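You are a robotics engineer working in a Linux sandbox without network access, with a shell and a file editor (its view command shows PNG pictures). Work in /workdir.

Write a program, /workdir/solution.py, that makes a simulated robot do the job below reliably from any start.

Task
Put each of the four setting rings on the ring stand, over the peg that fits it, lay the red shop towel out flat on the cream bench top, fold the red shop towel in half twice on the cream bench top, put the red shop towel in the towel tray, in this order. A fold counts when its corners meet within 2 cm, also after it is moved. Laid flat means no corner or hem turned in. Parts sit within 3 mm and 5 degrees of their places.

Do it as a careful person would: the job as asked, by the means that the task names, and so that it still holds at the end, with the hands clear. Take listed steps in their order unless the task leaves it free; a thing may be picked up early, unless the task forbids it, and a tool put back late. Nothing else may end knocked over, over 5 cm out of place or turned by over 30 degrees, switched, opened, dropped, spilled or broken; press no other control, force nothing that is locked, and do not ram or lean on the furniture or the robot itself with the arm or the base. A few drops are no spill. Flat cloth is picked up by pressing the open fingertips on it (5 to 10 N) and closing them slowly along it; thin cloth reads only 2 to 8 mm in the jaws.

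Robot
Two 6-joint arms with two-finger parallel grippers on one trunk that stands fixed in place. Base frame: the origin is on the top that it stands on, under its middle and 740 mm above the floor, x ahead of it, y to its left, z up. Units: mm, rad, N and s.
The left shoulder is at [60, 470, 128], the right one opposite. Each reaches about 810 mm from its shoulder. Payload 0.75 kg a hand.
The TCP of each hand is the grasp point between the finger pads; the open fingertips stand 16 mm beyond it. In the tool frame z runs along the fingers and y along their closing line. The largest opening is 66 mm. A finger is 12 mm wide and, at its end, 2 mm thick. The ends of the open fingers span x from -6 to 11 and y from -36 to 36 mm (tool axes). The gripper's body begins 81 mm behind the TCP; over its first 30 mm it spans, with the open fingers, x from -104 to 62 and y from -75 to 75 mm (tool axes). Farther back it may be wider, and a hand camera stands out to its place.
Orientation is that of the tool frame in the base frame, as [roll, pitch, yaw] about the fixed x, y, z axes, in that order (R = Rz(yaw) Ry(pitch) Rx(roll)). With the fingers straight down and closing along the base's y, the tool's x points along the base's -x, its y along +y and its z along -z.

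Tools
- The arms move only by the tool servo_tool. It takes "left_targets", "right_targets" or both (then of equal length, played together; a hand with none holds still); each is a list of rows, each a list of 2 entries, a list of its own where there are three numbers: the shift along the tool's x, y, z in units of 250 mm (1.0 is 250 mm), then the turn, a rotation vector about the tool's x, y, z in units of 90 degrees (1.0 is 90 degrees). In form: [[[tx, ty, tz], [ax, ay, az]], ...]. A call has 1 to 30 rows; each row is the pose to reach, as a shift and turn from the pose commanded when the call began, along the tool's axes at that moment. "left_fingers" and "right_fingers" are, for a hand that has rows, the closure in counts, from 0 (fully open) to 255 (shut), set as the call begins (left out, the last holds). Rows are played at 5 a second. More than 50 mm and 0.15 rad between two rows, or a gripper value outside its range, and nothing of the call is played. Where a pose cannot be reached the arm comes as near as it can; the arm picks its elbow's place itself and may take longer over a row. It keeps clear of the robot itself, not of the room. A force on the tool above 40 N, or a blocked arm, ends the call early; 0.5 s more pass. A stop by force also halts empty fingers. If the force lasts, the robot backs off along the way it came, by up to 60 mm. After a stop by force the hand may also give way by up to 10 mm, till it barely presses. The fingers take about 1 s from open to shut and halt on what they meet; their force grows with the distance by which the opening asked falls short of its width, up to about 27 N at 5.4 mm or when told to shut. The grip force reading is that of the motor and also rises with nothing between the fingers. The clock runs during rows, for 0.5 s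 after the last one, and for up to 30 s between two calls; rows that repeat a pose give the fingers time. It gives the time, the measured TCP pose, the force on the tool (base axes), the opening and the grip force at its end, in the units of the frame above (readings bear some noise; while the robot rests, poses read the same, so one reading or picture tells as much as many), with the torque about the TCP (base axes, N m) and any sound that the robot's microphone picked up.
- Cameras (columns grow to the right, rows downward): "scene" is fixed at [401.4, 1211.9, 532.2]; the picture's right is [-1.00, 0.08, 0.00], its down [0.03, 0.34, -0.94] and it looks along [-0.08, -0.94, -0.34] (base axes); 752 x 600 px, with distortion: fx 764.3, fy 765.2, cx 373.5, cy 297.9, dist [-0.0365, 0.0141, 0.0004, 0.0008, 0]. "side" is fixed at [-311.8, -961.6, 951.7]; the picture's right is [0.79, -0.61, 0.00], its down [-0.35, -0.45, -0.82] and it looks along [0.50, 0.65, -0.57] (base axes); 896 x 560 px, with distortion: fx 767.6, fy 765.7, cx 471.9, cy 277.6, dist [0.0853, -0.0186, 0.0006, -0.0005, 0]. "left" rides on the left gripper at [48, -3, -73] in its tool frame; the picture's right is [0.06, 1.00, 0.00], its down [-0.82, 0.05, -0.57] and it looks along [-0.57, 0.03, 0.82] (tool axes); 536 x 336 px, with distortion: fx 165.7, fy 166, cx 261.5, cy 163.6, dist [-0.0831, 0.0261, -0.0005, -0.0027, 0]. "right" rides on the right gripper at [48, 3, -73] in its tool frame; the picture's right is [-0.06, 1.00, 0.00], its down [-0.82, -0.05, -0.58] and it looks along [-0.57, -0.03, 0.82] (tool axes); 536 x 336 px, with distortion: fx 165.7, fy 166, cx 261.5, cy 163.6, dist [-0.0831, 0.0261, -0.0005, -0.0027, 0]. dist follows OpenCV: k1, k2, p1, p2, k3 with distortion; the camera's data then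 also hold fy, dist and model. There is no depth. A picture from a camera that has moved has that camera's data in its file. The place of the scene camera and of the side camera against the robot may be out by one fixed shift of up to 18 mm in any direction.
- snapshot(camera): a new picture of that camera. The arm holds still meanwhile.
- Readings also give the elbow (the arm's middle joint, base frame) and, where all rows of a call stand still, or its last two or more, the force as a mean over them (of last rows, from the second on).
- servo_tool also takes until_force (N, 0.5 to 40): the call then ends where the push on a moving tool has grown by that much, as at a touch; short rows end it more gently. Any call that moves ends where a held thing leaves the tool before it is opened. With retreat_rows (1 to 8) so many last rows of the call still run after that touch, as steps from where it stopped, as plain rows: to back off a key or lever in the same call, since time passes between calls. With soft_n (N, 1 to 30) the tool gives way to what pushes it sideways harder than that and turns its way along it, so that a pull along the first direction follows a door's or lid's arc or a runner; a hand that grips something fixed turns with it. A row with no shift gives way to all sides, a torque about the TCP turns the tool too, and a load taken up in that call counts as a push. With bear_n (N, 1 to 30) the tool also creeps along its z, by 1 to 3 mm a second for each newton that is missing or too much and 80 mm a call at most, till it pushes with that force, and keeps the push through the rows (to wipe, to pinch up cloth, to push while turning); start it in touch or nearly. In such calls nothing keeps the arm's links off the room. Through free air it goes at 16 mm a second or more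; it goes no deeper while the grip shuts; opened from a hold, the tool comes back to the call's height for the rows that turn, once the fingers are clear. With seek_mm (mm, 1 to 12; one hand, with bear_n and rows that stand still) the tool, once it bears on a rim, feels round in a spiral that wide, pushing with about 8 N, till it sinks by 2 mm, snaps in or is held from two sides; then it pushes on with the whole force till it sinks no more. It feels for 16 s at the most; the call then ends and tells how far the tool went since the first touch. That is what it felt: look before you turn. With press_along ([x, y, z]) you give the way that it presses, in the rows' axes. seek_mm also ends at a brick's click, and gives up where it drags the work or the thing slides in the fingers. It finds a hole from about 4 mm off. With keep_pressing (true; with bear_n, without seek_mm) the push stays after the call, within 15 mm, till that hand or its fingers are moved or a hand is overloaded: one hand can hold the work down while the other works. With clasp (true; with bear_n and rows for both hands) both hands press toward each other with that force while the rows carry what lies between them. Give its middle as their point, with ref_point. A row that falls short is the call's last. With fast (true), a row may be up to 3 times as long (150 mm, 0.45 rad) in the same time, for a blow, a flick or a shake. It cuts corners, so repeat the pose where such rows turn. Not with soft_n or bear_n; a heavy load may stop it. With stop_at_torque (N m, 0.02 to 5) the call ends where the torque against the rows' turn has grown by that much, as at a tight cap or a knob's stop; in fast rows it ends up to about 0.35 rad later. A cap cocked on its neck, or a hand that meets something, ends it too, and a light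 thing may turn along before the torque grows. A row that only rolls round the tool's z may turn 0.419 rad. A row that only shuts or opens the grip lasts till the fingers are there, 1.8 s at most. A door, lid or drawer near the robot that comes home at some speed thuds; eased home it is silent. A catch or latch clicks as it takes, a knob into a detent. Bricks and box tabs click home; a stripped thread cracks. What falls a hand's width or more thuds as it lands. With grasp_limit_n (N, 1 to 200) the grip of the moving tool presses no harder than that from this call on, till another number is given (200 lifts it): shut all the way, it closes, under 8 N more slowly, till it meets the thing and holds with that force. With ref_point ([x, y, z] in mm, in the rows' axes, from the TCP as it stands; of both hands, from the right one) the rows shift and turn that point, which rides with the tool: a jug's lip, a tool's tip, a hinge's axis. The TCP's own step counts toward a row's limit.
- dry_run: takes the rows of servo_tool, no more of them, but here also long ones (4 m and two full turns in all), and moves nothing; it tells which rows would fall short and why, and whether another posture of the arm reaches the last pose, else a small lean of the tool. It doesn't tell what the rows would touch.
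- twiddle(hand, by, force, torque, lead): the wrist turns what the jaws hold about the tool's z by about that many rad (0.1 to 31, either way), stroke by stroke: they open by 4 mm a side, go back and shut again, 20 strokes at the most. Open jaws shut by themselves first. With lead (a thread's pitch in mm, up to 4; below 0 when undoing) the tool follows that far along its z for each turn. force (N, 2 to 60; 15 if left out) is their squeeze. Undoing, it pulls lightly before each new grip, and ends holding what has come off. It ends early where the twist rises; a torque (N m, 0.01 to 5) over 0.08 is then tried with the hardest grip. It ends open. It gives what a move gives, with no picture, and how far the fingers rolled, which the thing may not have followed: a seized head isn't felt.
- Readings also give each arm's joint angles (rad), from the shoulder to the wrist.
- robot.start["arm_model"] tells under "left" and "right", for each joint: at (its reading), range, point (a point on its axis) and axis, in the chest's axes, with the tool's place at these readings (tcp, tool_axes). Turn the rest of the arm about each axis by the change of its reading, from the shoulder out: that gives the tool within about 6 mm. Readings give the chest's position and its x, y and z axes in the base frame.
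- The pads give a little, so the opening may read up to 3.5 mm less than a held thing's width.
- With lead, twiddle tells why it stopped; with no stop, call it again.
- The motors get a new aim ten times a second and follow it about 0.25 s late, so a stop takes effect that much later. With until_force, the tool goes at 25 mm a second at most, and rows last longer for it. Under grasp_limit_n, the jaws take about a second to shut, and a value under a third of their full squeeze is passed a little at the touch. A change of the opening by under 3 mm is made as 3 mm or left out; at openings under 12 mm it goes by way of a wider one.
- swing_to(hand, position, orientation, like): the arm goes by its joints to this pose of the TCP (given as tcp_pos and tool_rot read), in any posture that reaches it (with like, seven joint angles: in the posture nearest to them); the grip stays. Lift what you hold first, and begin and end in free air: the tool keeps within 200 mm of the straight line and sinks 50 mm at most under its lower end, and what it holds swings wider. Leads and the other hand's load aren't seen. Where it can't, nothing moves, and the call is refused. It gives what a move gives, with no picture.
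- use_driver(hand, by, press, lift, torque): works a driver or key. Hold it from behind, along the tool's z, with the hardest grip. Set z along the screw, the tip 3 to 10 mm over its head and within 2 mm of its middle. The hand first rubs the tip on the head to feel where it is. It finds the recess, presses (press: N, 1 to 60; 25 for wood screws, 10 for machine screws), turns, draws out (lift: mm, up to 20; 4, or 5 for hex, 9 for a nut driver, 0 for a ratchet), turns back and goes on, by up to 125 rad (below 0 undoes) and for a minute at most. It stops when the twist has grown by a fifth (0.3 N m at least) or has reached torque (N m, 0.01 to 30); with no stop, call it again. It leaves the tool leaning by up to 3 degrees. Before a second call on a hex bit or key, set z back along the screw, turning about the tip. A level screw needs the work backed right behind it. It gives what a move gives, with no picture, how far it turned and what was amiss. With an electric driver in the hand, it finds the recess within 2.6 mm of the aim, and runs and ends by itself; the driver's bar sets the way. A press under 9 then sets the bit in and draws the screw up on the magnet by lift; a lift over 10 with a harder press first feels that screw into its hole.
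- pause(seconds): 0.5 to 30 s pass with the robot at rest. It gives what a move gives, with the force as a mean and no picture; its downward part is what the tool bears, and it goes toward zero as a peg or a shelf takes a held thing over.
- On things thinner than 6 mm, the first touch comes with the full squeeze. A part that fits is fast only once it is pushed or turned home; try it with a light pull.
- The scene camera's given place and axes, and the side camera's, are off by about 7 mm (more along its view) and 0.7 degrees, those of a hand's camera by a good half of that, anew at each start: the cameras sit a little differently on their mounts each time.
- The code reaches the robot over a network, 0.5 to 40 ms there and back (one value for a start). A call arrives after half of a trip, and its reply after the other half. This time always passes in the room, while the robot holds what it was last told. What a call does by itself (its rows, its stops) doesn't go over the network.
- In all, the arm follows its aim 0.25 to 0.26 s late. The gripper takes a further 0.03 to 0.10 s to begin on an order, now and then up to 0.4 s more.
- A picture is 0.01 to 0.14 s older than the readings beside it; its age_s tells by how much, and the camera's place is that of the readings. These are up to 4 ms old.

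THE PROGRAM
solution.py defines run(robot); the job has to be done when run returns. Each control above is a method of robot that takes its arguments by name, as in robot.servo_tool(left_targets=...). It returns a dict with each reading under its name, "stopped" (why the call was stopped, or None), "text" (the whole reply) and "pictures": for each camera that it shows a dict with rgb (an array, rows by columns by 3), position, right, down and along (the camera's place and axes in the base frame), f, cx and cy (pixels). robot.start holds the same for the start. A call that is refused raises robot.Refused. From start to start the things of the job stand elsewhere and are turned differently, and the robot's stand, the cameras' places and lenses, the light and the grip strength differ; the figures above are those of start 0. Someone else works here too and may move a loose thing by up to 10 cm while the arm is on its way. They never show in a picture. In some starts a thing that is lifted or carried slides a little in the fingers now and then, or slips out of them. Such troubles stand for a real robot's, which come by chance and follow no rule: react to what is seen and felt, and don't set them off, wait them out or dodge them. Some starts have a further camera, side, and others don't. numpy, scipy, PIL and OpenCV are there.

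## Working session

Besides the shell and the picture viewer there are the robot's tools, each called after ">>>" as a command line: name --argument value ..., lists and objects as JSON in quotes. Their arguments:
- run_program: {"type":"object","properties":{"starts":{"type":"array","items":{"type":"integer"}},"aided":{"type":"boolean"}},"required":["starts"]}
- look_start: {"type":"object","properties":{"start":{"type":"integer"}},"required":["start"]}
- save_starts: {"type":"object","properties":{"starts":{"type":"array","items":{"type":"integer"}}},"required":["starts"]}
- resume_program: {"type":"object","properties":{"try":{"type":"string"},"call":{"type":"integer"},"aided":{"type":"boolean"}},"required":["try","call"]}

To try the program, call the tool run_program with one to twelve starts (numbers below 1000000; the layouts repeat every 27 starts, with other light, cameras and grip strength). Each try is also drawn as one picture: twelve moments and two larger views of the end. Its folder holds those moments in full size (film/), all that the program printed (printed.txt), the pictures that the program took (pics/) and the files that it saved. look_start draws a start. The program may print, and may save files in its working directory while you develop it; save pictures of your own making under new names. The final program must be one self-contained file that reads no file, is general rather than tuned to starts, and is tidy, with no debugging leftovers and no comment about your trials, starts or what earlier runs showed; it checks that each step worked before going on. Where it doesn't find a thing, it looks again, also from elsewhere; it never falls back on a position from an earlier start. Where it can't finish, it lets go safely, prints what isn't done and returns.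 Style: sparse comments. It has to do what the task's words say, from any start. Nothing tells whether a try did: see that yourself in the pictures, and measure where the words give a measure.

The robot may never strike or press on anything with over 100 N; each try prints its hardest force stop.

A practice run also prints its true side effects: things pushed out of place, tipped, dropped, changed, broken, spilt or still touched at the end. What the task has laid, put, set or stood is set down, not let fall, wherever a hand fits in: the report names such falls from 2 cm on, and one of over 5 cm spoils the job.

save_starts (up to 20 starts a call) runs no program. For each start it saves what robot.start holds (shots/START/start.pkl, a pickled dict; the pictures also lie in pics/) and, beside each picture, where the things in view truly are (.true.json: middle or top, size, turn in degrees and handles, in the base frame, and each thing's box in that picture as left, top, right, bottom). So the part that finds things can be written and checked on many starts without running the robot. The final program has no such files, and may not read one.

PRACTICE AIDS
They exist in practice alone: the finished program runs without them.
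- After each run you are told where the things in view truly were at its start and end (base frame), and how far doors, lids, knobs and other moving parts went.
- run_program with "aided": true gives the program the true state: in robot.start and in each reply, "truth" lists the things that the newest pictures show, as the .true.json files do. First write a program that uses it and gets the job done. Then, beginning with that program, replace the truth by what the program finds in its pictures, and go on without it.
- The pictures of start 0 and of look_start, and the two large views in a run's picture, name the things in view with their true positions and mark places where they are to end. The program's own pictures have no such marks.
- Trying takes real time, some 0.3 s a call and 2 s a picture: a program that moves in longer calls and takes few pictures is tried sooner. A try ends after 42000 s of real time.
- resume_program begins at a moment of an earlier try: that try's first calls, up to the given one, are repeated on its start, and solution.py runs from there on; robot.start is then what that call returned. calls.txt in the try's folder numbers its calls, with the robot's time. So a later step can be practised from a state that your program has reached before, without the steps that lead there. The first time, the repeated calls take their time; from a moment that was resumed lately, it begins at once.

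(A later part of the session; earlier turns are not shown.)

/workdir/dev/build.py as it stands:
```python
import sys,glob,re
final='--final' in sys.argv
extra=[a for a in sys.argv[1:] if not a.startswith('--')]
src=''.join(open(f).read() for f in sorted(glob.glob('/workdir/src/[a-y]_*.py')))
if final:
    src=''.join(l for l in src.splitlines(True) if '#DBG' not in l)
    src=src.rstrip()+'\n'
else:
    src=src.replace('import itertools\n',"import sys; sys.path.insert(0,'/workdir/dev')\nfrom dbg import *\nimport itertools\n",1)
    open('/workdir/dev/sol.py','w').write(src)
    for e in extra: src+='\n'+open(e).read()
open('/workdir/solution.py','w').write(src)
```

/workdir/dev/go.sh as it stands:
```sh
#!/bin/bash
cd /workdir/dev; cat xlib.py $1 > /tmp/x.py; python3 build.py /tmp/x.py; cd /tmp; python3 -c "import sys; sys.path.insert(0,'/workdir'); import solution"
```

```bash
cd /workdir && cp -r src src_bak146; grep -l -i "wipe\|brush\|stroke\|comb" dev/x_*.py src_bak*/f_towel.py; ls -t dev/x_*.py | head -30; for f in dev/x_k1.py dev/x_k2.py dev/x_k4.py dev/x_l1.py dev/x_m1.py; do echo "== $f"; cat $f; done
```

```text
dev/x_e8.py
dev/x_q.py
dev/x_w1.py
src_bak071/f_towel.py
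dev/x_full.py
dev/x_w4.py
dev/x_g5.py
dev/x_g4.py
dev/x_g3.py
dev/x_g2.py
dev/x_g1.py
dev/x_k4.py
dev/x_w3.py
dev/x_k3.py
dev/x_m1.py
dev/x_l1.py
dev/x_k2.py
dev/x_k1.py
dev/x_q.py
dev/x_w2.py
dev/x_w1.py
dev/x_e10.py
dev/x_e9.py
dev/x_e8.py
dev/x_e7.py
dev/x_e6.py
dev/x_e5.py
dev/x_e4.py
dev/x_e3.py
dev/x_e2.py
dev/x_e1.py
dev/x_t1.py
dev/x_r2.py
dev/x_tmp.py
== dev/x_k1.py
def nip(T,b,out,force=2,start=70,pull=95,slot=None):
    h='left' if out[1]>0 else 'right'; o=OTHER[h]; rig=T.rig
    T.park([h])
    P=T.single_pinch(o,b-300*out,bearing(across(out)),40,(0,0.4,-0.4,0.8,-0.8))[1]
    T.gather({o:P},40,8)
    N=T.single_pinch(h,b-start*out,bearing(across(out)),0,(0,0.4,-0.4,0.8,-0.8))[1]
    rig.travel({h:shifted(N,45*UP)},floor=CLEAR,widths={h:0},rest=0); rig.move({h:shifted(N,(slot or 4)*UP)},step=6,rest=2)
    if slot is None:
        arm=T.arms[h]; rig.send({h:[arm.command]*6},bear_n=force,press_along=(-arm.true[2,:3]).tolist(),keep_pressing=True)
    dbg_pinch('nip',rig,{h:N}); dbg_hand('n',h,tip_of(N)+at(15*out,0),90,2)
    for f in (0.33,0.66,1):
        rig.move({o:shifted(P,at(-f*pull*out,14))},step=6); dbg_pinch('nip',rig,{h:N}); dbg('pull F',T.arms[o].force); dbg_hand('n',h,tip_of(N)+at(15*out,0),90,2)
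    T.withdraw([h]); T.park([h])
    rig.move({o:shifted(P,at(-pull*out,12))}); T.release([o],40)
def roll(T,b,out,edge,force=3,far=45):
    h='left' if out[1]>0 else 'right'; rig=T.rig; T.park([OTHER[h]])
    N=T.single_pinch(h,edge-4*out,bearing(across(out)),0,(0,0.4,-0.4,0.8,-0.8))[1]
    rig.travel({h:shifted(N,45*UP)},floor=CLEAR,widths={h:0},rest=0); rig.move({h:shifted(N,6*UP)},step=6,rest=2)
    T.bear({h:0},force,6); dbg_pinch('roll',rig,{h:N}); dbg_hand('n',h,tip_of(N),90,2)
    for _ in range(3): T.bear({h:0},force,4,{h:-far/3*out}); dbg_pinch('roll',rig,{h:N}); dbg_hand('n',h,tip_of(N),90,2)
    T.withdraw([h])
def edge_of(s,b,out):
    P=b-np.arange(0,120)[:,None]*out; return P[np.argmax(s.depth(P)>0.5)]
def run0(robot):
    v=NEXT(); T=load(robot,v.pop('ck')); k=v.pop('k'); op=v.pop('op')
    s=report(T,corners()[:,:2].mean(0),'before'); b,out=geometry(s,k); edge=edge_of(s,b,out)
    if v.pop('see',0): zoom(T,edge,out,'z0',(0,0.9,-0.9))
    if op=='nip': nip(T,b,out,**v)
    if op=='roll': roll(T,b,out,edge,**v)
    dbg_snap('after'); s=report(T,corners()[:,:2].mean(0),'after'); b,out=geometry(s,k)
    zoom(T,edge_of(s,b,out),out,'z1')
== dev/x_k2.py
def run0(robot):
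    v=NEXT(); T=load(robot,v.pop('ck')); k=v.pop('k',None)
    s=report(T,corners()[:,:2].mean(0),'before')
    for op in v['ops']:
        if isinstance(op,dict): NIP.update(op)
        elif op=='n': T.untuck(s,norm(s.box()-corners()[k,:2]).argmin()); dbg_snap('after'); s=report(T,corners()[:,:2].mean(0),'nipped')
        elif op=='s': T.square(s); s=report(T,s.centre,'squared'); dbg_keep(T,'sq')
        elif op in (1,2,3): s=T.inspect((T.first_fold,T.second_fold,T.stow)[op-1](s,0),op); dbg_stage(T,'step%d'%op,s)
== dev/x_k4.py
_inspect=Towel.inspect
def _spy(s,c,f):
    if STATE['t']>STATE['limit'] and not f: raise Trouble('time')
    return _inspect(s,c,f)
Towel.inspect=_spy
def run0(robot):
    v=NEXT(); T=load(robot,v['ck']); STATE['limit']=STATE['t']+v.get('t',260); STATE['laid']=v.get('laid',True)
    try: dbg_stage(T,'flat',T.spread(T.find(corners()[:,:2].mean(0))))
    except Trouble as e: dbg('FAILED',e)
== dev/x_l1.py
def I(v): return str(np.round(v).astype(int).tolist()).replace(' ','')
def stack(tag,o,d):
    STATE['robot'].snapshot(camera='right'); C=corners()[o]; a=C[:,:2]@d; b=C[:,:2]@across(d)
    dbg('RESULT',tag,'long',I(a.mean()-a),'side',I(b-b.mean()),'z',I(C[:,2]),'MAX %.0f'%norm(C[:,None,:2]-C[:,:2]).max())
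def lay(T,starts,attitudes,direction,path,tilts,step=20):
    def station(hand, s, z, share):
        arm, point = T.arms[hand], starts[hand] + s * direction
        home = -way(arm.outward(point))
        axis = at(across(home if home @ direction > 0.9 else direction), 0)
        return reaching(arm, at(point, z+(NIP.get('dz',0) if hand=='left' and z>30 else 0)), rot(share * tilts[hand] * axis) @ attitudes[hand])
    T.rig.move({h: [station(h, *place) for place in path] for h in starts}, step=step)
def order():
    P=corners(); k=np.argsort(P[:,1]); (rn,rf),(ln,lf)=[sorted(j,key=lambda k:P[k,0]) for j in (k[:2],k[2:])]; return [rn,rf,lf,ln]
P2=dict(S1=[(0,160,.5),(110,130,.8),(190,95,1),(260,50,1),(305,14,.6)],S2=[(0,158,.5),(70,134,.8),(130,95,1),(200,45,1),(235,14,.6)],V0=[(0,152,.5),(51,125,.8),(119,72,1),(189,42,1),(205,14,.6)],
 V1=[(0,140,.5),(30,112,.7),(150,100,1),(220,72,1),(280,42,1),(305,14,.6)],
 V3=[(0,140,.5),(40,100,.7),(150,85,1),(230,55,1),(285,30,1),(305,14,.6)],
 V4=[(0,140,.5),(50,80,.7),(100,110,1),(150,75,1),(190,95,1),(250,55,1),(305,14,.6)])
P1=dict(V0=drape(250),V1=[(0,145,.5),(30,115,.7),(160,103,1),(240,72,1),(300,42,1),(330,14,.6)],V3=[(0,145,.5),(40,100,.7),(150,85,1),(230,55,1),(285,30,1),(305,14,.6)])
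def first(T,shape,lays,o):
    ends = [shape.side(d * LEFT).middle(16) + NIP['b1'] * AHEAD for d in (1, -1)]
    T.pinch_fold(ends, NIP['W1'], NIP['F1'], 3, 1.0)
    attitudes, apart = T.hoist_abreast(105.0, AHEAD, [(0, 170), (120, 70), (250, 12)]); starts=T.abreast(105.0, apart)
    dbg('RESULT w',[a.width for a in T.arms.values()])
    for n,(v,t) in enumerate(lays):
        if n: lay(T,starts,attitudes,AHEAD,[(200,120,0),(120,170,0),(0,170,0)],{h:0 for h in HANDS},30)
        stack('  hang',o,AHEAD); lay(T,starts,attitudes,AHEAD,P1[v],{h:t for h in HANDS}); stack('F1 %s %s'%(v,t),o,AHEAD)
    T.release(HANDS); stack('F1 released',o,AHEAD); return T.place + (P1[v][-1][0]-240) * AHEAD
def second(T,shape,lays,o):
    hand, edge, crease = T.tray_hand, shape.side(-AHEAD), shape.side(AHEAD)
    direction = unit(edge.point(edge.length - 25, 0) - edge.point(25, 0))
    inward, near = across(direction), edge.middle(NIP['near']) - NIP['b2'] * direction
    ends = near, near + inward * ((crease.middle(NIP['far']) - near) @ inward)
    widths = np.array([NIP['Wn'] if h == hand else NIP['W2'] for h in HANDS])
    if NIP.get('one'):
        poses={hand:T.single_pinch(hand,near,bearing(inward),NIP['Wn'])[1]}; T.park([OTHER[hand]]); T.gather(poses,NIP['Wn'],NIP['F2'],4)
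    else: poses = T.pinch_fold(ends, widths, NIP['F2'], 4, 1.5, hand)
    stack('  shut %s'%[a.width for a in T.arms.values()],o,direction)
    for hs,up,w,z in NIP.get('again',[]):
        hs=[dict(l='left',r='right')[c] for c in hs]
        if up: T.rig.move({h:shifted(P,up*UP) for h,P in poses.items()},step=10)
        T.rig.grip({h:w for h in hs},rows=3); T.rig.move({h:shifted(poses[h],z*UP) for h in hs},step=8)
        dbg_hand('open','right',tip_of(T.arms['right'].true),60,3); T.rig.grip({h:0 for h in hs})
        stack('  again %s z%.1f'%([a.width for a in T.arms.values()],tip_of(T.arms[hs[0]].true)[2]),o,direction)
    attitudes = {h: P[:3, :3] for h, P in poses.items()}
    shift = (T.place[1] - near[1]) * LEFT
    starts = {h: tip_of(P)[:2] + shift - 205 * direction for h, P in poses.items()}
    T.rig.move({h: T.lift_route(h, starts, 170, attitudes[h]) for h in poses}, step=25)
    dbg('RESULT w',[a.width for a in T.arms.values()]); dbg_snap('hang5','side')
    for n,(v,t,step) in enumerate(lays):
        if isinstance(v,list):
            for p in v:
                if p=='press': T.bear({h:0 for h in HANDS},3,5); stack('  pressed %s'%[a.width for a in T.arms.values()],o,direction); [T.rig.get_in_step(h,shifted(a.true,10*UP)) for h,a in T.arms.items()]; continue
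                lay(T,starts,attitudes,direction,[p],{hand:t[0],OTHER[hand]:t[1]},step); stack('  at %s'%(p,),o,direction)

            v='S1'; continue
        if n: lay(T,starts,attitudes,direction,[(190,120,0),(120,170,0),(0,170,0)],{h:0 for h in HANDS},30)
        stack('  hang',o,direction); lay(T,starts,attitudes,direction,P2[v],{hand:t,OTHER[hand]:0},step); stack('F2 %s %s'%(v,t),o,direction)
    dbg_snap('down'); T.release(list(poses)); stack('F2 released',o,direction); return shape.centre + shift + (P2[v][-1][0]-275) * direction
def run0(robot):
    v=NEXT(); T=load(robot,v.pop('ck')); o=v.get('o') or order()
    s=T.look_closely(T.look(T.place)) if 'o' not in v else Shape([T.rig.look(h) for h in HANDS],T.world); stack('  before',o,-LEFT)
    for op in v['ops']:
        if isinstance(op,dict): NIP.update(op)
        elif op==3: s=T.inspect(T.stow(s,0),3); stack('stowed',o,-LEFT)
        else: s=T.inspect((first,second)[op[0]-1](T,s,op[1:],o),op[0]); dbg_stage(T,'step%d'%op[0],s)
== dev/x_m1.py
def I(v): return str(np.round(v).astype(int).tolist()).replace(' ','')
def stack(tag,o,d,cam='right'):
    STATE['robot'].snapshot(camera=cam); C=corners()[o]; a=C[:,:2]@d; b=C[:,:2]@across(d)
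    dbg('RESULT',tag,'long',I(a.mean()-a),'side',I(b-b.mean()),'z',I(C[:,2]),'MAX %.0f'%norm(C[:,None,:2]-C[:,:2]).max())
def peek(T,p,tag,hd=0.75,h='right',up=45):
    arm=T.arms[h]; back=arm.true
    eye=p-np.array([75,12]); R=attitude(hd,0.55); G=pose(at(eye,0)-R@arm.mount[:3,3],R); G=shifted(G,(22-tip_of(G)[2])*UP)
    T.rig.move({h:[shifted(back,up*UP),shifted(G,30*UP),G]},step=30); dbg_hand(tag,h,at(p,8),55,4)
    T.rig.move({h:[shifted(G,30*UP),shifted(back,up*UP)]},step=30)
def run0(robot):
    v=NEXT(); T=load(robot,v.pop('ck')); o=v['o']; rig=T.rig; NIP.update(v.get('nip',{}))
    shape=Shape([rig.look(h) for h in HANDS],T.world)
    hand, edge, crease = T.tray_hand, shape.side(-AHEAD), shape.side(AHEAD)
    direction = unit(edge.point(edge.length - 25, 0) - edge.point(25, 0))
    inward, near = across(direction), edge.middle(NIP['near']) - NIP['b2'] * direction
    ends = near, near + inward * ((crease.middle(NIP['far']) - near) @ inward)
    poses=T.pair_pinch(*ends,60,hand); H=lambda s:[dict(l='left',r='right')[c] for c in s]
    W=lambda:[a.width for a in T.arms.values()]; dz=0
    for op,*a in v['ops']:
        if op=='hover': T.hover(poses,np.array(a[:2]),4,a[2])
        elif op=='bear': T.bear({h:a[1] if a[1] is not None else T.arms[h].width for h in H(a[0])},a[2],a[3],**(a[4] if len(a)>4 else {}))
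        elif op=='step':
            for h in H(a[0]): rig.get_in_step(h,shifted(poses[h],a[1]*UP))
        elif op=='z': rig.move({h:shifted(poses[h],a[1]*UP+at(inward*(a[2] if len(a)>2 else 0),0)) for h in H(a[0])},step=8)
        elif op=='grip': rig.grip({h:a[1] for h in H(a[0])},rows=2,**(a[2] if len(a)>2 else {}))
        elif op=='peek': peek(T,edge.middle(0),'peek')
        elif op=='?': stack('  %s %s z%.0f'%(a[0],W(),tip_of(T.arms[hand].true)[2]),o,direction)
        elif op=='hang':
            attitudes = {h: P[:3, :3] for h, P in poses.items()}; shift = (T.place[1] - near[1]) * LEFT
            starts = {h: tip_of(P)[:2] + shift - 205 * direction for h, P in poses.items()}
            rig.move({h: T.lift_route(h, starts, 170, attitudes[h]) for h in poses}, step=25); stack('  hang %s'%W(),o,direction,'scene')
        elif op=='rise':
            attitudes = {h: P[:3, :3] for h, P in poses.items()}; shift = (T.place[1] - near[1]) * LEFT
            pts={h:tip_of(P)[:2]+(a[1]*inward if h!=hand else 0) for h,P in poses.items()}
            starts = {h: p + shift - 205 * direction for h, p in pts.items()}; Z=lambda h,z:z+(a[0] if h!=hand else 0)
            rig.move({h:[reaching(T.arms[h],at(p,Z(h,z)),attitudes[h]) for z in (40,100,165)] for h,p in pts.items()},step=16); rig.pause(0.7); stack('  up %s'%W(),o,direction,'scene'); dbg_snap('up'); dbg_hand('upc','right',corners().mean(0),80,3)
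            rig.move({h:reaching(T.arms[h],at(p,Z(h,165)),attitudes[h]) for h,p in starts.items()},step=25); rig.pause(0.7); stack('  hang %s'%W(),o,direction,'scene'); dbg_snap('hang')
            dbg('RESULT   hands',[I(tip_of(x.true)) for x in T.arms.values()],I(corners().mean(0)))
        elif op=='lay':
            t,dz=a; P=SECOND_DRAPE
            T.lay_down(starts,attitudes,direction,{hand:[(s,z,k*t/0.85) for s,z,k in P],OTHER[hand]:[(s,z+dz*(z>30),0.0) for s,z,_ in P]}); stack('F2 released',o,direction)
        elif op=='see': s=T.inspect(shape.centre + shift - 70 * direction,2); dbg_stage(T,'step2',s)
```

```bash
cd /workdir && ls runs/146_start499/*.png | tr '\n' ' ' | sed 's#runs/146_start499/##g'; cat dev/mont.py
```

```text
0130_shape.png 0138_hang1.png 0141_flung.png 0144_shape.png 0154_hang2.png 0157_flung.png 0166_shape.png 0181_shape.png 0190_hang3.png 0193_flung.png 0205_shape.png 0219_shape.png 0228_hang3.png 0231_flung.png 0243_shape.png 0252_hang3.png 0255_flung.png 0267_shape.png 0270_shape.png 0276_shape.png 0285_hang3.png 0288_flung.png 0300_shape.png 0316_shape.png 0319_shape.png 0329_hang3.png 0332_flung.png 0344_shape.png 0347_shape.png 0353_shape.png 0364_shape.png 0370_shape.png 0379_hang3.png 0382_flung.png 0394_shape.png 0403_hang3.png 0406_flung.png 0418_shape.png 0421_shape.png 0427_shape.png 0436_hang3.png 0439_flung.png 0451_shape.png 0460_hang3.png 0463_flung.png 0475_shape.png 0478_shape.png 0484_shape.png 0495_shape.png 0501_shape.png 0510_hang3.png 0513_flung.png 0525_shape.png 0528_shape.png 0534_shape.png 0543_hang3.png 0546_flung.png 0558_shape.png 0564_shape.png 0573_hang1.png 0576_flung.png 0579_shape.png 0581_shape.png 0591_shape.png 0593_shape.png 0600_hang2.png 0603_flung.png film.png import sys, cv2, numpy as np
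def mont(files, out, cols, w=None):
    ims=[cv2.imread(f) if isinstance(f,str) else f for f in files]
    ims=[i for i in ims if i is not None]
    if w is None: w=ims[0].shape[1]
    h=int(w*ims[0].shape[0]/ims[0].shape[1])
    ims=[cv2.resize(i,(w,h),interpolation=cv2.INTER_AREA if i.shape[1]>w else cv2.INTER_CUBIC) for i in ims]
    while len(ims)%cols: ims.append(np.zeros_like(ims[0]))
    cv2.imwrite(out,np.vstack([np.hstack(ims[i:i+cols]) for i in range(0,len(ims),cols)]))
if __name__=='__main__':
    mont(sys.argv[4:],sys.argv[1],int(sys.argv[2]),int(sys.argv[3]))
```

```bash
cd /workdir && python3 dev/mont.py /tmp/m.png 6 300 $(for n in 0166 0205 0243 0276 0300 0353 0394 0427 0451 0484 0534 0564; do echo runs/146_start499/${n}_shape.png; done) $(ls runs/146_start453/*_shape.png | awk -F/ '{n=substr($3,1,4)+0; if(p&&n-pn>12)print p; p=$0; pn=n}' | sed -n '3,14p'); cat dev/x_e8.py | head -40; grep -n -i -A22 "def .*wipe\|def .*brush\|def .*stroke" src_bak071/f_towel.py | head -60
```

```text
def run0(robot):
    V=NEXT(); T=load(robot,V.pop('ck','051_start7/ck_381')); shape=T.look(np.array([305.,35])); go(T,shape,**V)
def rel(T,what,tips=None):
    STATE['robot'].snapshot(camera='scene'); C=corners(); tips=tips or {h:tip_of(T.arms[h].true) for h in HANDS}
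    dbg(what,[(h,T.arms[h].width,((C[k]-tips[h])*[1,SIGN[h],1]).round().astype(int).tolist()) for h,k in (('left',[0,3]),('right',[1,2]))]); return tips
def go(T,shape,c=22,g=10,ear=12,tilt=0.04,F=8,turn=0.0,low=12):
    poses={}; pts={}; W=c+g; inset=c-W/2
    for h in HANDS:
        end=shape.side(SIGN[h]*LEFT); s=end.length-ear+6 if h=='left' else ear-3
        pts[h]=p=end.point(s,inset-3*(h=='left'))
        poses[h]=tip_pose(at(p,0),rot_z(SIGN[h]*turn)@rot(tilt*at(end.along,0))@attitude(bearing(-SIGN[h]*end.along)))
    rel(T,'BEFORE',{h:at(pts[h],0) for h in HANDS})
    T.gather(poses,W,F,4,0.5)
    for h in HANDS: dbg_hand('pinched',h,tip_of(T.arms[h].true),50,3)
    P=lambda s,z: {h:tip_pose(at(pts[h]-SIGN[h]*s*LEFT,z),poses[h][:3,:3]) for h in HANDS}
    T.rig.move(P(30,90),step=15)
    T.rig.move(P(55,low),step=15); tips=rel(T,'DOWN')
    T.rig.grip({h:30 for h in HANDS}); rel(T,'OPEN',tips)
    T.rig.move({'left':P(90,low)['left'],'right':P(55,low)['right']},step=8)
    T.rig.move({'left':[P(90,50)['left'],P(20,60)['left']]},step=15)
    T.rig.move({'right':P(90,low)['right']},step=8)
    T.rig.move({'right':P(90,50)['right']},step=15)
    rel(T,'WIPED',tips)
354:    def brush(self, corner, out):
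355-        """Stroke outward just above a corner, which lays it down if it stands up."""
356-        hand = "left" if out[1] > 0 else "right"
357-        T = self.single_pinch(hand, corner + 30 * out, bearing(across(out)), 0, (0.0, 0.4, -0.4, 0.8, -0.8))[1]
358-        if T is not None:
359-            first, last = shifted(T, at(-80 * out, 6)), shifted(T, 6 * UP)
360-            self.park([OTHER[hand]])
361-            self.rig.travel({hand: shifted(first, 40 * UP)}, floor=CLEAR, widths={hand: 0}, rest=0)
362-            self.rig.move({hand: first}, step=7)  #DBG
363-            dbg_pinch('brush0', self.rig, {hand: T})  #DBG
364-            self.rig.move({hand: [first, last]}, step=7)
365-            dbg_pinch('brush1', self.rig, {hand: T})  #DBG
366-            self.withdraw([hand])
367-
368-    def tidy_corners(self, shape):
369-        shape = self.look_closely(shape)
370-        blunt = shape.corners[shape.blunt() > SHARP]
371-        for corner in blunt:
372-            dbg('OP brush%d' % norm(corners()[:, :2] - corner).argmin())  #DBG
373-            self.brush(corner, unit(corner - shape.centre))
374-        return self.look_closely(self.look(shape.centre)) if len(blunt) else shape
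375-
376-    def spread(self, shape):
```

View /tmp/m.png

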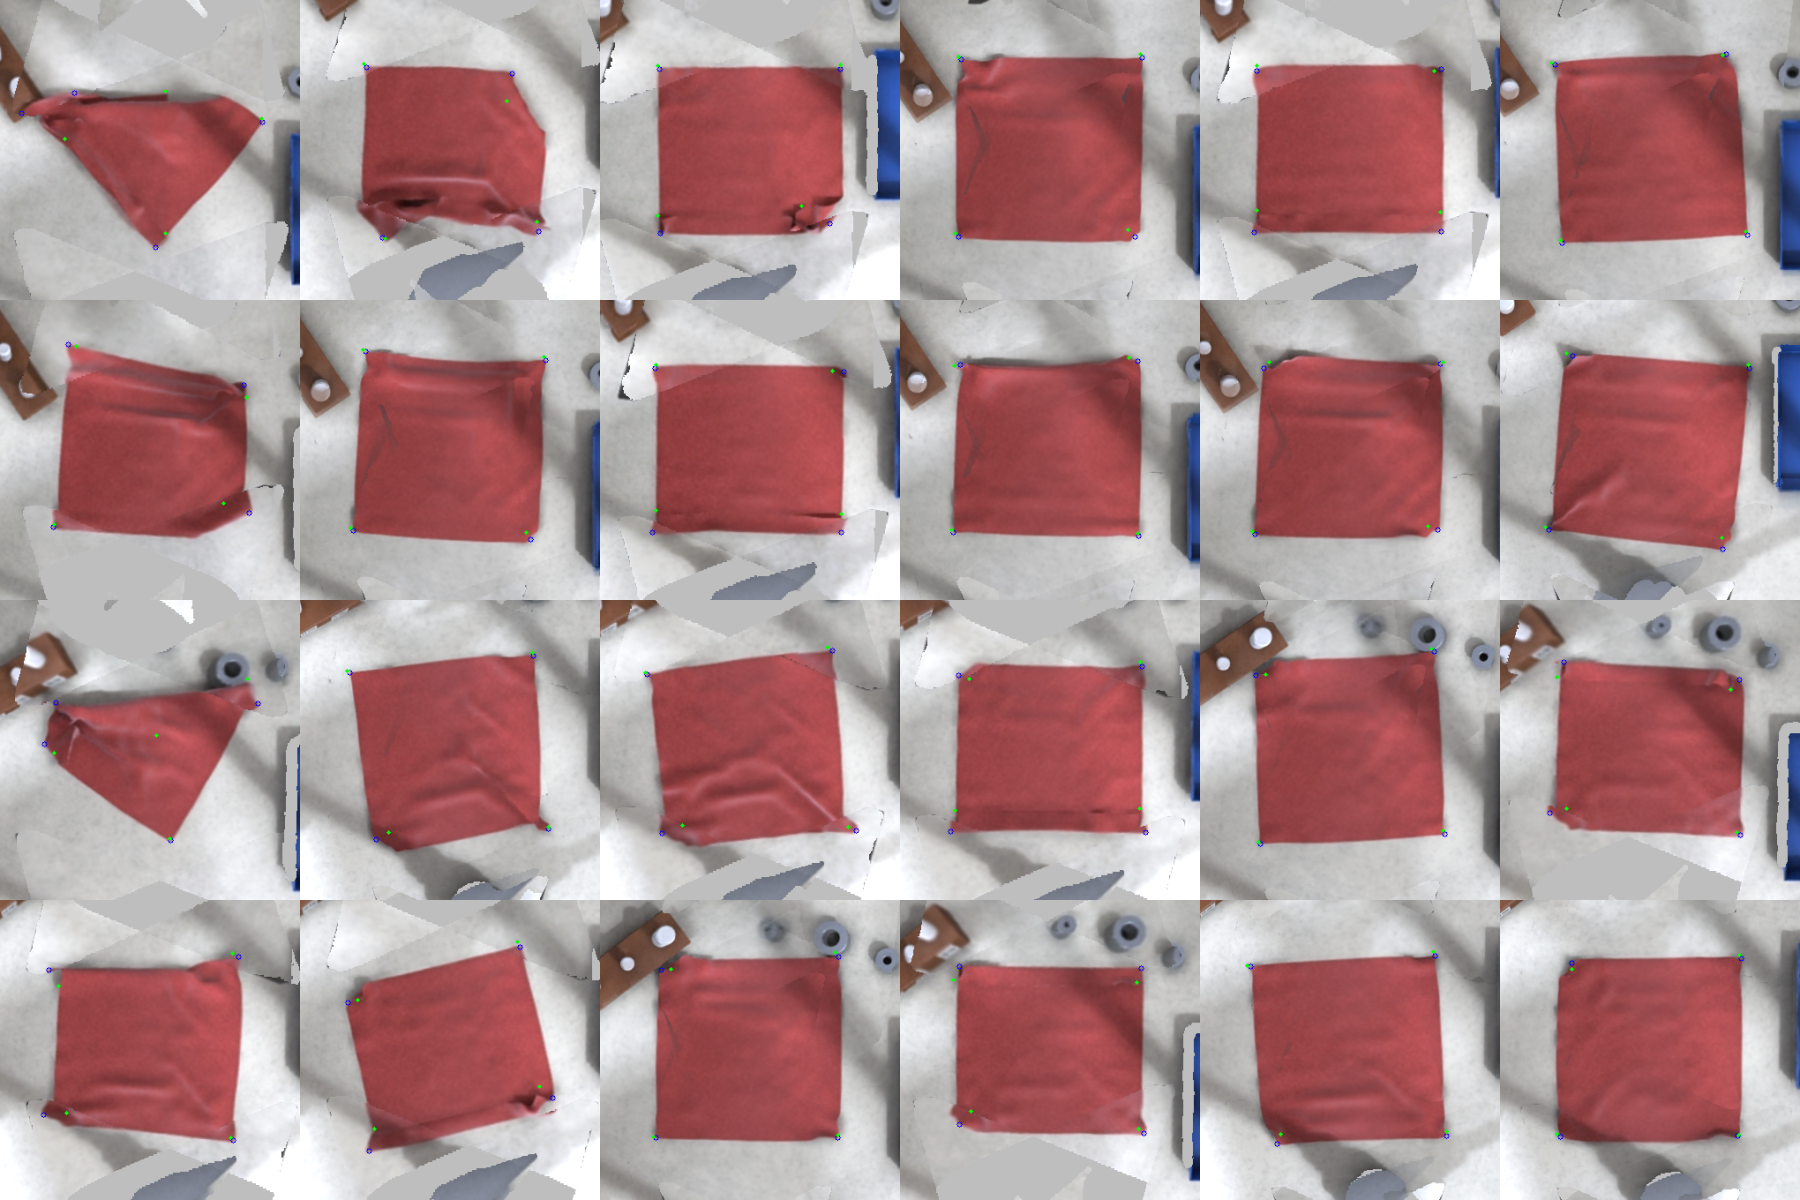

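```bash
cd /workdir && cat > dev/x_full.py <<'E'
PATIENCE=3500
E
bash dev/go.sh x_full.py; python3 -c "print([(s,s%27) for s in range(540,552)])"
```

```text
[(540, 0), (541, 1), (542, 2), (543, 3), (544, 4), (545, 5), (546, 6), (547, 7), (548, 8), (549, 9), (550, 10), (551, 11)]
```

>>> run_program --starts '[540,541,542,543,544,545,546,547,548,549,551,552]' --aided true

```text
start 540: the program ran to its end; ended at 1035 s after 627 calls; force stops 0; side effects: none; picture: runs/147_start540/film.png
truly, at the start (base frame, mm): ring stand middle [487.0, 239.0, 21.0], turned 158.0 degrees; tiny setting ring middle [488.0, 97.0, 8.0], turned 14.0 degrees; small setting ring middle [294.0, -151.0, 8.0], turned 103.0 degrees; middle setting ring middle [648.0, -409.0, 8.0], turned -145.0 degrees; large setting ring middle [569.0, -43.0, 8.0], turned 83.0 degrees; red shop towel middle [337.0, 361.0, 19.0], its own corners [[314.0, 357.0, 1.0], [277.0, 303.0, 15.0], [287.0, 283.0, 11.0], [408.0, 411.0, 1.0]], 25% lying open; cream bench top top [335.0, 30.0, 0.0], turned -90.0 degrees; towel tray top [320.0, -320.0, 4.0], turned -90.0 degrees; towel tray middle [320.0, -320.0, 15.0], turned -90.0 degrees
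truly, at the end (base frame, mm): ring stand middle [500.0, 244.0, 21.0], turned 164.0 degrees; tiny setting ring middle [588.0, 218.0, 28.0], turned 23.0 degrees; small setting ring middle [539.0, 233.0, 28.0], turned 113.0 degrees; middle setting ring middle [483.0, 249.0, 28.0], turned -96.0 degrees; large setting ring middle [420.0, 268.0, 28.0], turned 131.0 degrees; red shop towel middle [329.0, -338.0, 9.0], its own corners [[263.0, -257.0, 5.0], [266.0, -257.0, 7.0], [260.0, -257.0, 11.0], [259.0, -263.0, 12.0]], 25% lying open; cream bench top top [335.0, 30.0, 0.0], turned -90.0 degrees; towel tray top [320.0, -320.0, 4.0], turned -90.0 degrees; towel tray middle [320.0, -320.0, 15.0], turned -90.0 degrees
Done.

start 541: the program ran to its end; ended at 980 s after 662 calls; force stops 0; side effects: none; picture: runs/147_start541/film.png
truly, at the start (base frame, mm): ring stand middle [521.0, 296.0, 21.0], turned 118.0 degrees; tiny setting ring middle [547.0, -1.0, 8.0], turned -171.0 degrees; small setting ring middle [665.0, -152.0, 8.0], turned 128.0 degrees; middle setting ring middle [455.0, -119.0, 8.0], turned 163.0 degrees; large setting ring middle [490.0, 90.0, 8.0], turned -60.0 degrees; red shop towel middle [338.0, 380.0, 18.0], its own corners [[318.0, 374.0, 1.0], [287.0, 315.0, 20.0], [287.0, 292.0, 12.0], [400.0, 445.0, 1.0]], 24% lying open; cream bench top top [335.0, 30.0, 0.0], turned -90.0 degrees; towel tray top [320.0, -320.0, 4.0], turned -90.0 degrees; towel tray middle [320.0, -320.0, 15.0], turned -90.0 degrees
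truly, at the end (base frame, mm): ring stand middle [522.0, 290.0, 21.0], turned 117.0 degrees; tiny setting ring middle [563.0, 208.0, 28.0], turned 168.0 degrees; small setting ring middle [540.0, 254.0, 28.0], turned 172.0 degrees; middle setting ring middle [513.0, 306.0, 28.0], turned -150.0 degrees; large setting ring middle [484.0, 365.0, 28.0], turned -61.0 degrees; red shop towel middle [318.0, -332.0, 8.0], its own corners [[241.0, -256.0, 10.0], [247.0, -255.0, 7.0], [243.0, -262.0, 5.0], [242.0, -260.0, 16.0]], 27% lying open; cream bench top top [335.0, 30.0, 0.0], turned -90.0 degrees; towel tray top [320.0, -320.0, 4.0], turned -90.0 degrees; towel tray middle [320.0, -320.0, 15.0], turned -90.0 degrees
Done.

start 542: the program ran to its end; ended at 928 s after 606 calls; force stops 0; side effects: none; picture: runs/147_start542/film.png
truly, at the start (base frame, mm): ring stand middle [343.0, 215.0, 21.0], turned 80.0 degrees; tiny setting ring middle [316.0, -70.0, 8.0], turned 58.0 degrees; small setting ring middle [495.0, -452.0, 8.0], turned 78.0 degrees; middle setting ring middle [520.0, -140.0, 8.0], turned 68.0 degrees; large setting ring middle [466.0, 15.0, 8.0], turned 126.0 degrees; red shop towel middle [325.0, 430.0, 17.0], its own corners [[296.0, 432.0, 1.0], [257.0, 374.0, 25.0], [294.0, 389.0, 15.0], [389.0, 520.0, 1.0]], 29% lying open; cream bench top top [285.0, 80.0, 0.0], turned -90.0 degrees; towel tray top [270.0, -270.0, 4.0], turned -90.0 degrees; towel tray middle [270.0, -270.0, 15.0], turned -90.0 degrees
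truly, at the end (base frame, mm): ring stand middle [343.0, 214.0, 21.0], turned 90.0 degrees; tiny setting ring middle [343.0, 122.0, 28.0], turned 84.0 degrees; small setting ring middle [343.0, 174.0, 28.0], turned 126.0 degrees; middle setting ring middle [343.0, 232.0, 28.0], turned 62.0 degrees; large setting ring middle [343.0, 298.0, 28.0], turned 123.0 degrees; red shop towel middle [269.0, -289.0, 8.0], its own corners [[199.0, -210.0, 11.0], [199.0, -209.0, 8.0], [199.0, -210.0, 6.0], [203.0, -215.0, 5.0]], 27% lying open; cream bench top top [285.0, 80.0, 0.0], turned -90.0 degrees; towel tray top [270.0, -270.0, 4.0], turned -90.0 degrees; towel tray middle [270.0, -270.0, 15.0], turned -90.0 degrees
Done.

start 543: the program ran to its end; ended at 2241 s after 1317 calls; force stops 1, the hardest at 40 N; side effects: none; picture: runs/147_start543/film.png
truly, at the start (base frame, mm): ring stand middle [570.0, 260.0, 21.0], turned 19.0 degrees; tiny setting ring middle [351.0, 41.0, 8.0], turned 4.0 degrees; small setting ring middle [543.0, -434.0, 8.0], turned 14.0 degrees; middle setting ring middle [579.0, -7.0, 8.0], turned 16.0 degrees; large setting ring middle [450.0, 118.0, 8.0], turned -154.0 degrees; red shop towel middle [306.0, 360.0, 16.0], its own corners [[279.0, 352.0, 1.0], [255.0, 291.0, 19.0], [257.0, 308.0, 21.0], [370.0, 458.0, 1.0]], 26% lying open; cream bench top top [335.0, 30.0, 0.0], turned -90.0 degrees; towel tray top [320.0, -320.0, 4.0], turned -90.0 degrees; towel tray middle [320.0, -320.0, 15.0], turned -90.0 degrees
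truly, at the end (base frame, mm): ring stand middle [576.0, 266.0, 21.0], turned 26.0 degrees; tiny setting ring middle [493.0, 226.0, 28.0], turned 48.0 degrees; small setting ring middle [540.0, 248.0, 28.0], turned 145.0 degrees; middle setting ring middle [592.0, 274.0, 28.0], turned -39.0 degrees; large setting ring middle [652.0, 303.0, 28.0], turned -71.0 degrees; red shop towel middle [317.0, -336.0, 8.0], its own corners [[240.0, -265.0, 5.0], [246.0, -260.0, 7.0], [245.0, -259.0, 8.0], [247.0, -259.0, 13.0]], 26% lying open; cream bench top top [335.0, 30.0, 0.0], turned -90.0 degrees; towel tray top [320.0, -320.0, 4.0], turned -90.0 degrees; towel tray middle [320.0, -320.0, 15.0], turned -90.0 degrees
Done.

start 544: the program ran to its end; ended at 770 s after 495 calls; force stops 0; side effects: none; picture: runs/147_start544/film.png
truly, at the start (base frame, mm): ring stand middle [560.0, 264.0, 21.0], turned -152.0 degrees; tiny setting ring middle [477.0, -7.0, 8.0], turned 144.0 degrees; small setting ring middle [543.0, -361.0, 8.0], turned -165.0 degrees; middle setting ring middle [651.0, -282.0, 8.0], turned 96.0 degrees; large setting ring middle [498.0, -98.0, 8.0], turned 33.0 degrees; red shop towel middle [349.0, 376.0, 18.0], its own corners [[330.0, 380.0, 1.0], [271.0, 357.0, 18.0], [290.0, 329.0, 11.0], [439.0, 419.0, 1.0]], 27% lying open; cream bench top top [335.0, 30.0, 0.0], turned -90.0 degrees; towel tray top [320.0, -320.0, 4.0], turned -90.0 degrees; towel tray middle [320.0, -320.0, 15.0], turned -90.0 degrees
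truly, at the end (base frame, mm): ring stand middle [568.0, 271.0, 21.0], turned -151.0 degrees; tiny setting ring middle [649.0, 315.0, 28.0], turned -170.0 degrees; small setting ring middle [603.0, 290.0, 28.0], turned 14.0 degrees; middle setting ring middle [552.0, 262.0, 28.0], turned 175.0 degrees; large setting ring middle [494.0, 230.0, 28.0], turned 120.0 degrees; red shop towel middle [318.0, -335.0, 8.0], its own corners [[246.0, -266.0, 6.0], [243.0, -262.0, 14.0], [244.0, -261.0, 12.0], [247.0, -259.0, 12.0]], 26% lying open; cream bench top top [335.0, 30.0, 0.0], turned -90.0 degrees; towel tray top [320.0, -320.0, 4.0], turned -90.0 degrees; towel tray middle [320.0, -320.0, 15.0], turned -90.0 degrees
Done.

start 545: the program ran to its end; ended at 2124 s after 1306 calls; force stops 0; side effects: none; picture: runs/147_start545/film.png
truly, at the start (base frame, mm): ring stand middle [425.0, 207.0, 21.0], turned -159.0 degrees; tiny setting ring middle [403.0, 1.0, 8.0], turned -90.0 degrees; small setting ring middle [614.0, -466.0, 8.0], turned 121.0 degrees; middle setting ring middle [622.0, -362.0, 8.0], turned -3.0 degrees; large setting ring middle [412.0, -120.0, 8.0], turned 74.0 degrees; red shop towel middle [343.0, 358.0, 15.0], its own corners [[314.0, 357.0, 1.0], [281.0, 300.0, 24.0], [309.0, 297.0, 8.0], [411.0, 414.0, 1.0]], 30% lying open; cream bench top top [335.0, 30.0, 0.0], turned -90.0 degrees; towel tray top [320.0, -320.0, 4.0], turned -90.0 degrees; towel tray middle [320.0, -320.0, 15.0], turned -90.0 degrees
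truly, at the end (base frame, mm): ring stand middle [434.0, 212.0, 21.0], turned -159.0 degrees; tiny setting ring middle [520.0, 244.0, 28.0], turned -52.0 degrees; small setting ring middle [471.0, 226.0, 28.0], turned -173.0 degrees; middle setting ring middle [417.0, 205.0, 28.0], turned 48.0 degrees; large setting ring middle [355.0, 182.0, 28.0], turned 147.0 degrees; red shop towel middle [319.0, -336.0, 8.0], its own corners [[249.0, -264.0, 5.0], [249.0, -258.0, 11.0], [247.0, -256.0, 10.0], [252.0, -257.0, 6.0]], 26% lying open; cream bench top top [335.0, 30.0, 0.0], turned -90.0 degrees; towel tray top [320.0, -320.0, 4.0], turned -90.0 degrees; towel tray middle [320.0, -320.0, 15.0], turned -90.0 degrees
Done.

start 546: the program ran to its end; ended at 2779 s after 1594 calls; force stops 0; side effects: none; picture: runs/147_start546/film.png
truly, at the start (base frame, mm): ring stand middle [407.0, 264.0, 21.0], turned 170.0 degrees; tiny setting ring middle [563.0, 35.0, 8.0], turned 156.0 degrees; small setting ring middle [543.0, -308.0, 8.0], turned 19.0 degrees; middle setting ring middle [477.0, -393.0, 8.0], turned -75.0 degrees; large setting ring middle [412.0, 128.0, 8.0], turned 100.0 degrees; red shop towel middle [273.0, 484.0, 19.0], its own corners [[248.0, 470.0, 1.0], [203.0, 436.0, 18.0], [216.0, 447.0, 22.0], [316.0, 568.0, 1.0]], 25% lying open; cream bench top top [285.0, 80.0, 0.0], turned -90.0 degrees; towel tray top [270.0, -270.0, 4.0], turned -90.0 degrees; towel tray middle [270.0, -270.0, 15.0], turned -90.0 degrees
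truly, at the end (base frame, mm): ring stand middle [410.0, 269.0, 21.0], turned 172.0 degrees; tiny setting ring middle [501.0, 255.0, 28.0], turned 180.0 degrees; small setting ring middle [449.0, 263.0, 28.0], turned 95.0 degrees; middle setting ring middle [392.0, 271.0, 28.0], turned 16.0 degrees; large setting ring middle [327.0, 281.0, 28.0], turned 109.0 degrees; red shop towel middle [284.0, -285.0, 9.0], its own corners [[225.0, -194.0, 11.0], [223.0, -205.0, 11.0], [225.0, -203.0, 5.0], [225.0, -197.0, 7.0]], 26% lying open; cream bench top top [285.0, 80.0, 0.0], turned -90.0 degrees; towel tray top [270.0, -270.0, 4.0], turned -90.0 degrees; towel tray middle [270.0, -270.0, 15.0], turned -90.0 degrees
Done.

start 547: the program ran to its end; ended at 824 s after 512 calls; force stops 0; side effects: none; picture: runs/147_start547/film.png
truly, at the start (base frame, mm): ring stand middle [527.0, 318.0, 21.0], turned 86.0 degrees; tiny setting ring middle [417.0, 4.0, 8.0], turned 16.0 degrees; small setting ring middle [631.0, -111.0, 8.0], turned 122.0 degrees; middle setting ring middle [618.0, -465.0, 8.0], turned -24.0 degrees; large setting ring middle [552.0, -157.0, 8.0], turned 102.0 degrees; red shop towel middle [273.0, 329.0, 19.0], its own corners [[255.0, 321.0, 1.0], [223.0, 259.0, 10.0], [207.0, 273.0, 7.0], [371.0, 427.0, 4.0]], 22% lying open; cream bench top top [335.0, 30.0, 0.0], turned -90.0 degrees; towel tray top [320.0, -320.0, 4.0], turned -90.0 degrees; towel tray middle [320.0, -320.0, 15.0], turned -90.0 degrees
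truly, at the end (base frame, mm): ring stand middle [523.0, 319.0, 21.0], turned 92.0 degrees; tiny setting ring middle [526.0, 227.0, 28.0], turned 13.0 degrees; small setting ring middle [525.0, 279.0, 28.0], turned 130.0 degrees; middle setting ring middle [522.0, 337.0, 28.0], turned 62.0 degrees; large setting ring middle [519.0, 403.0, 28.0], turned 134.0 degrees; red shop towel middle [322.0, -333.0, 8.0], its own corners [[252.0, -252.0, 10.0], [252.0, -258.0, 5.0], [251.0, -255.0, 7.0], [255.0, -251.0, 9.0]], 26% lying open; cream bench top top [335.0, 30.0, 0.0], turned -90.0 degrees; towel tray top [320.0, -320.0, 4.0], turned -90.0 degrees; towel tray middle [320.0, -320.0, 15.0], turned -90.0 degrees
Done.

start 548: the program ran to its end; ended at 1616 s after 1003 calls; force stops 0; side effects: none; picture: runs/147_start548/film.png
truly, at the start (base frame, mm): ring stand middle [382.0, 254.0, 21.0], turned -151.0 degrees; tiny setting ring middle [386.0, 92.0, 8.0], turned -64.0 degrees; small setting ring middle [516.0, -115.0, 8.0], turned 130.0 degrees; middle setting ring middle [606.0, -106.0, 8.0], turned -152.0 degrees; large setting ring middle [476.0, -310.0, 8.0], turned -149.0 degrees; red shop towel middle [272.0, 496.0, 17.0], its own corners [[258.0, 473.0, 1.0], [224.0, 427.0, 17.0], [219.0, 414.0, 21.0], [330.0, 612.0, 1.0]], 23% lying open; cream bench top top [285.0, 80.0, 0.0], turned -90.0 degrees; towel tray top [270.0, -270.0, 4.0], turned -90.0 degrees; towel tray middle [270.0, -270.0, 15.0], turned -90.0 degrees
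truly, at the end (base frame, mm): ring stand middle [389.0, 250.0, 21.0], turned -146.0 degrees; tiny setting ring middle [466.0, 301.0, 28.0], turned -8.0 degrees; small setting ring middle [422.0, 273.0, 28.0], turned -120.0 degrees; middle setting ring middle [374.0, 240.0, 28.0], turned -68.0 degrees; large setting ring middle [320.0, 203.0, 28.0], turned -29.0 degrees; red shop towel middle [269.0, -284.0, 8.0], its own corners [[198.0, -215.0, 6.0], [197.0, -206.0, 13.0], [195.0, -203.0, 12.0], [195.0, -212.0, 10.0]], 27% lying open; cream bench top top [285.0, 80.0, 0.0], turned -90.0 degrees; towel tray top [270.0, -270.0, 4.0], turned -90.0 degrees; towel tray middle [270.0, -270.0, 15.0], turned -90.0 degrees
Done.

start 549: the program ran to its end; ended at 1462 s after 902 calls; force stops 0; side effects: none; picture: runs/147_start549/film.png
truly, at the start (base frame, mm): ring stand middle [608.0, 155.0, 21.0], turned 114.0 degrees; tiny setting ring middle [588.0, -255.0, 8.0], turned 43.0 degrees; small setting ring middle [675.0, -354.0, 8.0], turned -114.0 degrees; middle setting ring middle [523.0, -487.0, 8.0], turned 120.0 degrees; large setting ring middle [344.0, -44.0, 8.0], turned 178.0 degrees; red shop towel middle [306.0, 323.0, 17.0], its own corners [[290.0, 316.0, 1.0], [248.0, 265.0, 19.0], [254.0, 259.0, 17.0], [340.0, 444.0, 1.0]], 25% lying open; cream bench top top [335.0, -70.0, 0.0], turned -90.0 degrees; towel tray top [320.0, -420.0, 4.0], turned -90.0 degrees; towel tray middle [320.0, -420.0, 15.0], turned -90.0 degrees
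truly, at the end (base frame, mm): ring stand middle [626.0, 131.0, 21.0], turned 119.0 degrees; tiny setting ring middle [671.0, 51.0, 28.0], turned 127.0 degrees; small setting ring middle [645.0, 96.0, 28.0], turned -42.0 degrees; middle setting ring middle [616.0, 147.0, 28.0], turned -167.0 degrees; large setting ring middle [584.0, 204.0, 28.0], turned 152.0 degrees; red shop towel middle [319.0, -430.0, 8.0], its own corners [[245.0, -358.0, 15.0], [241.0, -355.0, 9.0], [241.0, -356.0, 5.0], [251.0, -360.0, 5.0]], 27% lying open; cream bench top top [335.0, -70.0, 0.0], turned -90.0 degrees; towel tray top [320.0, -420.0, 4.0], turned -90.0 degrees; towel tray middle [320.0, -420.0, 15.0], turned -90.0 degrees
Done.

start 551: the program ran to its end; ended at 3541 s after 2122 calls; force stops 0; side effects: none; picture: runs/147_start551/film.png
truly, at the start (base frame, mm): ring stand middle [435.0, 294.0, 21.0], turned 91.0 degrees; tiny setting ring middle [529.0, -393.0, 8.0], turned -160.0 degrees; small setting ring middle [442.0, -352.0, 8.0], turned 17.0 degrees; middle setting ring middle [365.0, -67.0, 8.0], turned -164.0 degrees; large setting ring middle [598.0, 82.0, 8.0], turned 142.0 degrees; red shop towel middle [303.0, 444.0, 16.0], its own corners [[279.0, 436.0, 1.0], [238.0, 390.0, 17.0], [258.0, 380.0, 14.0], [366.0, 529.0, 1.0]], 28% lying open; cream bench top top [285.0, 80.0, 0.0], turned -90.0 degrees; towel tray top [270.0, -270.0, 4.0], turned -90.0 degrees
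truly, at the end (base frame, mm): ring stand middle [436.0, 300.0, 21.0], turned 90.0 degrees; tiny setting ring middle [437.0, 208.0, 28.0], turned -97.0 degrees; small setting ring middle [436.0, 259.0, 28.0], turned 67.0 degrees; middle setting ring middle [435.0, 318.0, 28.0], turned -168.0 degrees; large setting ring middle [435.0, 384.0, 28.0], turned -73.0 degrees; red shop towel middle [269.0, 61.0, 2.0], its own corners [[401.0, 230.0, 16.0], [101.0, 199.0, 2.0], [135.0, -111.0, 1.0], [429.0, -75.0, 15.0]], 96% lying open; cream bench top top [285.0, 80.0, 0.0], turned -90.0 degrees; towel tray top [270.0, -270.0, 4.0], turned -90.0 degrees; towel tray middle [270.0, -270.0, 15.0], turned -90.0 degrees
Stopped: the towel doesn't lie flat
Not done: the towel laid flat, the towel folded twice, the towel in the tray

start 552: the program ran to its end; ended at 1085 s after 682 calls; force stops 0; side effects: none; picture: runs/147_start552/film.png
truly, at the start (base frame, mm): ring stand middle [356.0, 209.0, 21.0], turned 67.0 degrees; tiny setting ring middle [425.0, -413.0, 8.0], turned 143.0 degrees; small setting ring middle [492.0, -37.0, 8.0], turned -123.0 degrees; middle setting ring middle [448.0, -207.0, 8.0], turned 24.0 degrees; large setting ring middle [394.0, -54.0, 8.0], turned -136.0 degrees; red shop towel middle [308.0, 477.0, 17.0], its own corners [[281.0, 460.0, 1.0], [249.0, 410.0, 25.0], [272.0, 445.0, 25.0], [355.0, 577.0, 1.0]], 26% lying open; cream bench top top [285.0, 80.0, 0.0], turned -90.0 degrees; towel tray top [270.0, -270.0, 4.0], turned -90.0 degrees; towel tray middle [270.0, -270.0, 15.0], turned -90.0 degrees
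truly, at the end (base frame, mm): ring stand middle [363.0, 212.0, 21.0], turned 70.0 degrees; tiny setting ring middle [331.0, 126.0, 28.0], turned -166.0 degrees; small setting ring middle [349.0, 175.0, 28.0], turned -132.0 degrees; middle setting ring middle [369.0, 229.0, 28.0], turned 64.0 degrees; large setting ring middle [392.0, 291.0, 28.0], turned -163.0 degrees; red shop towel middle [266.0, -279.0, 8.0], its own corners [[193.0, -202.0, 7.0], [194.0, -207.0, 5.0], [186.0, -211.0, 17.0], [193.0, -202.0, 8.0]], 26% lying open; cream bench top top [285.0, 80.0, 0.0], turned -90.0 degrees; towel tray top [270.0, -270.0, 4.0], turned -90.0 degrees; towel tray middle [270.0, -270.0, 15.0], turned -90.0 degrees
Done.
```

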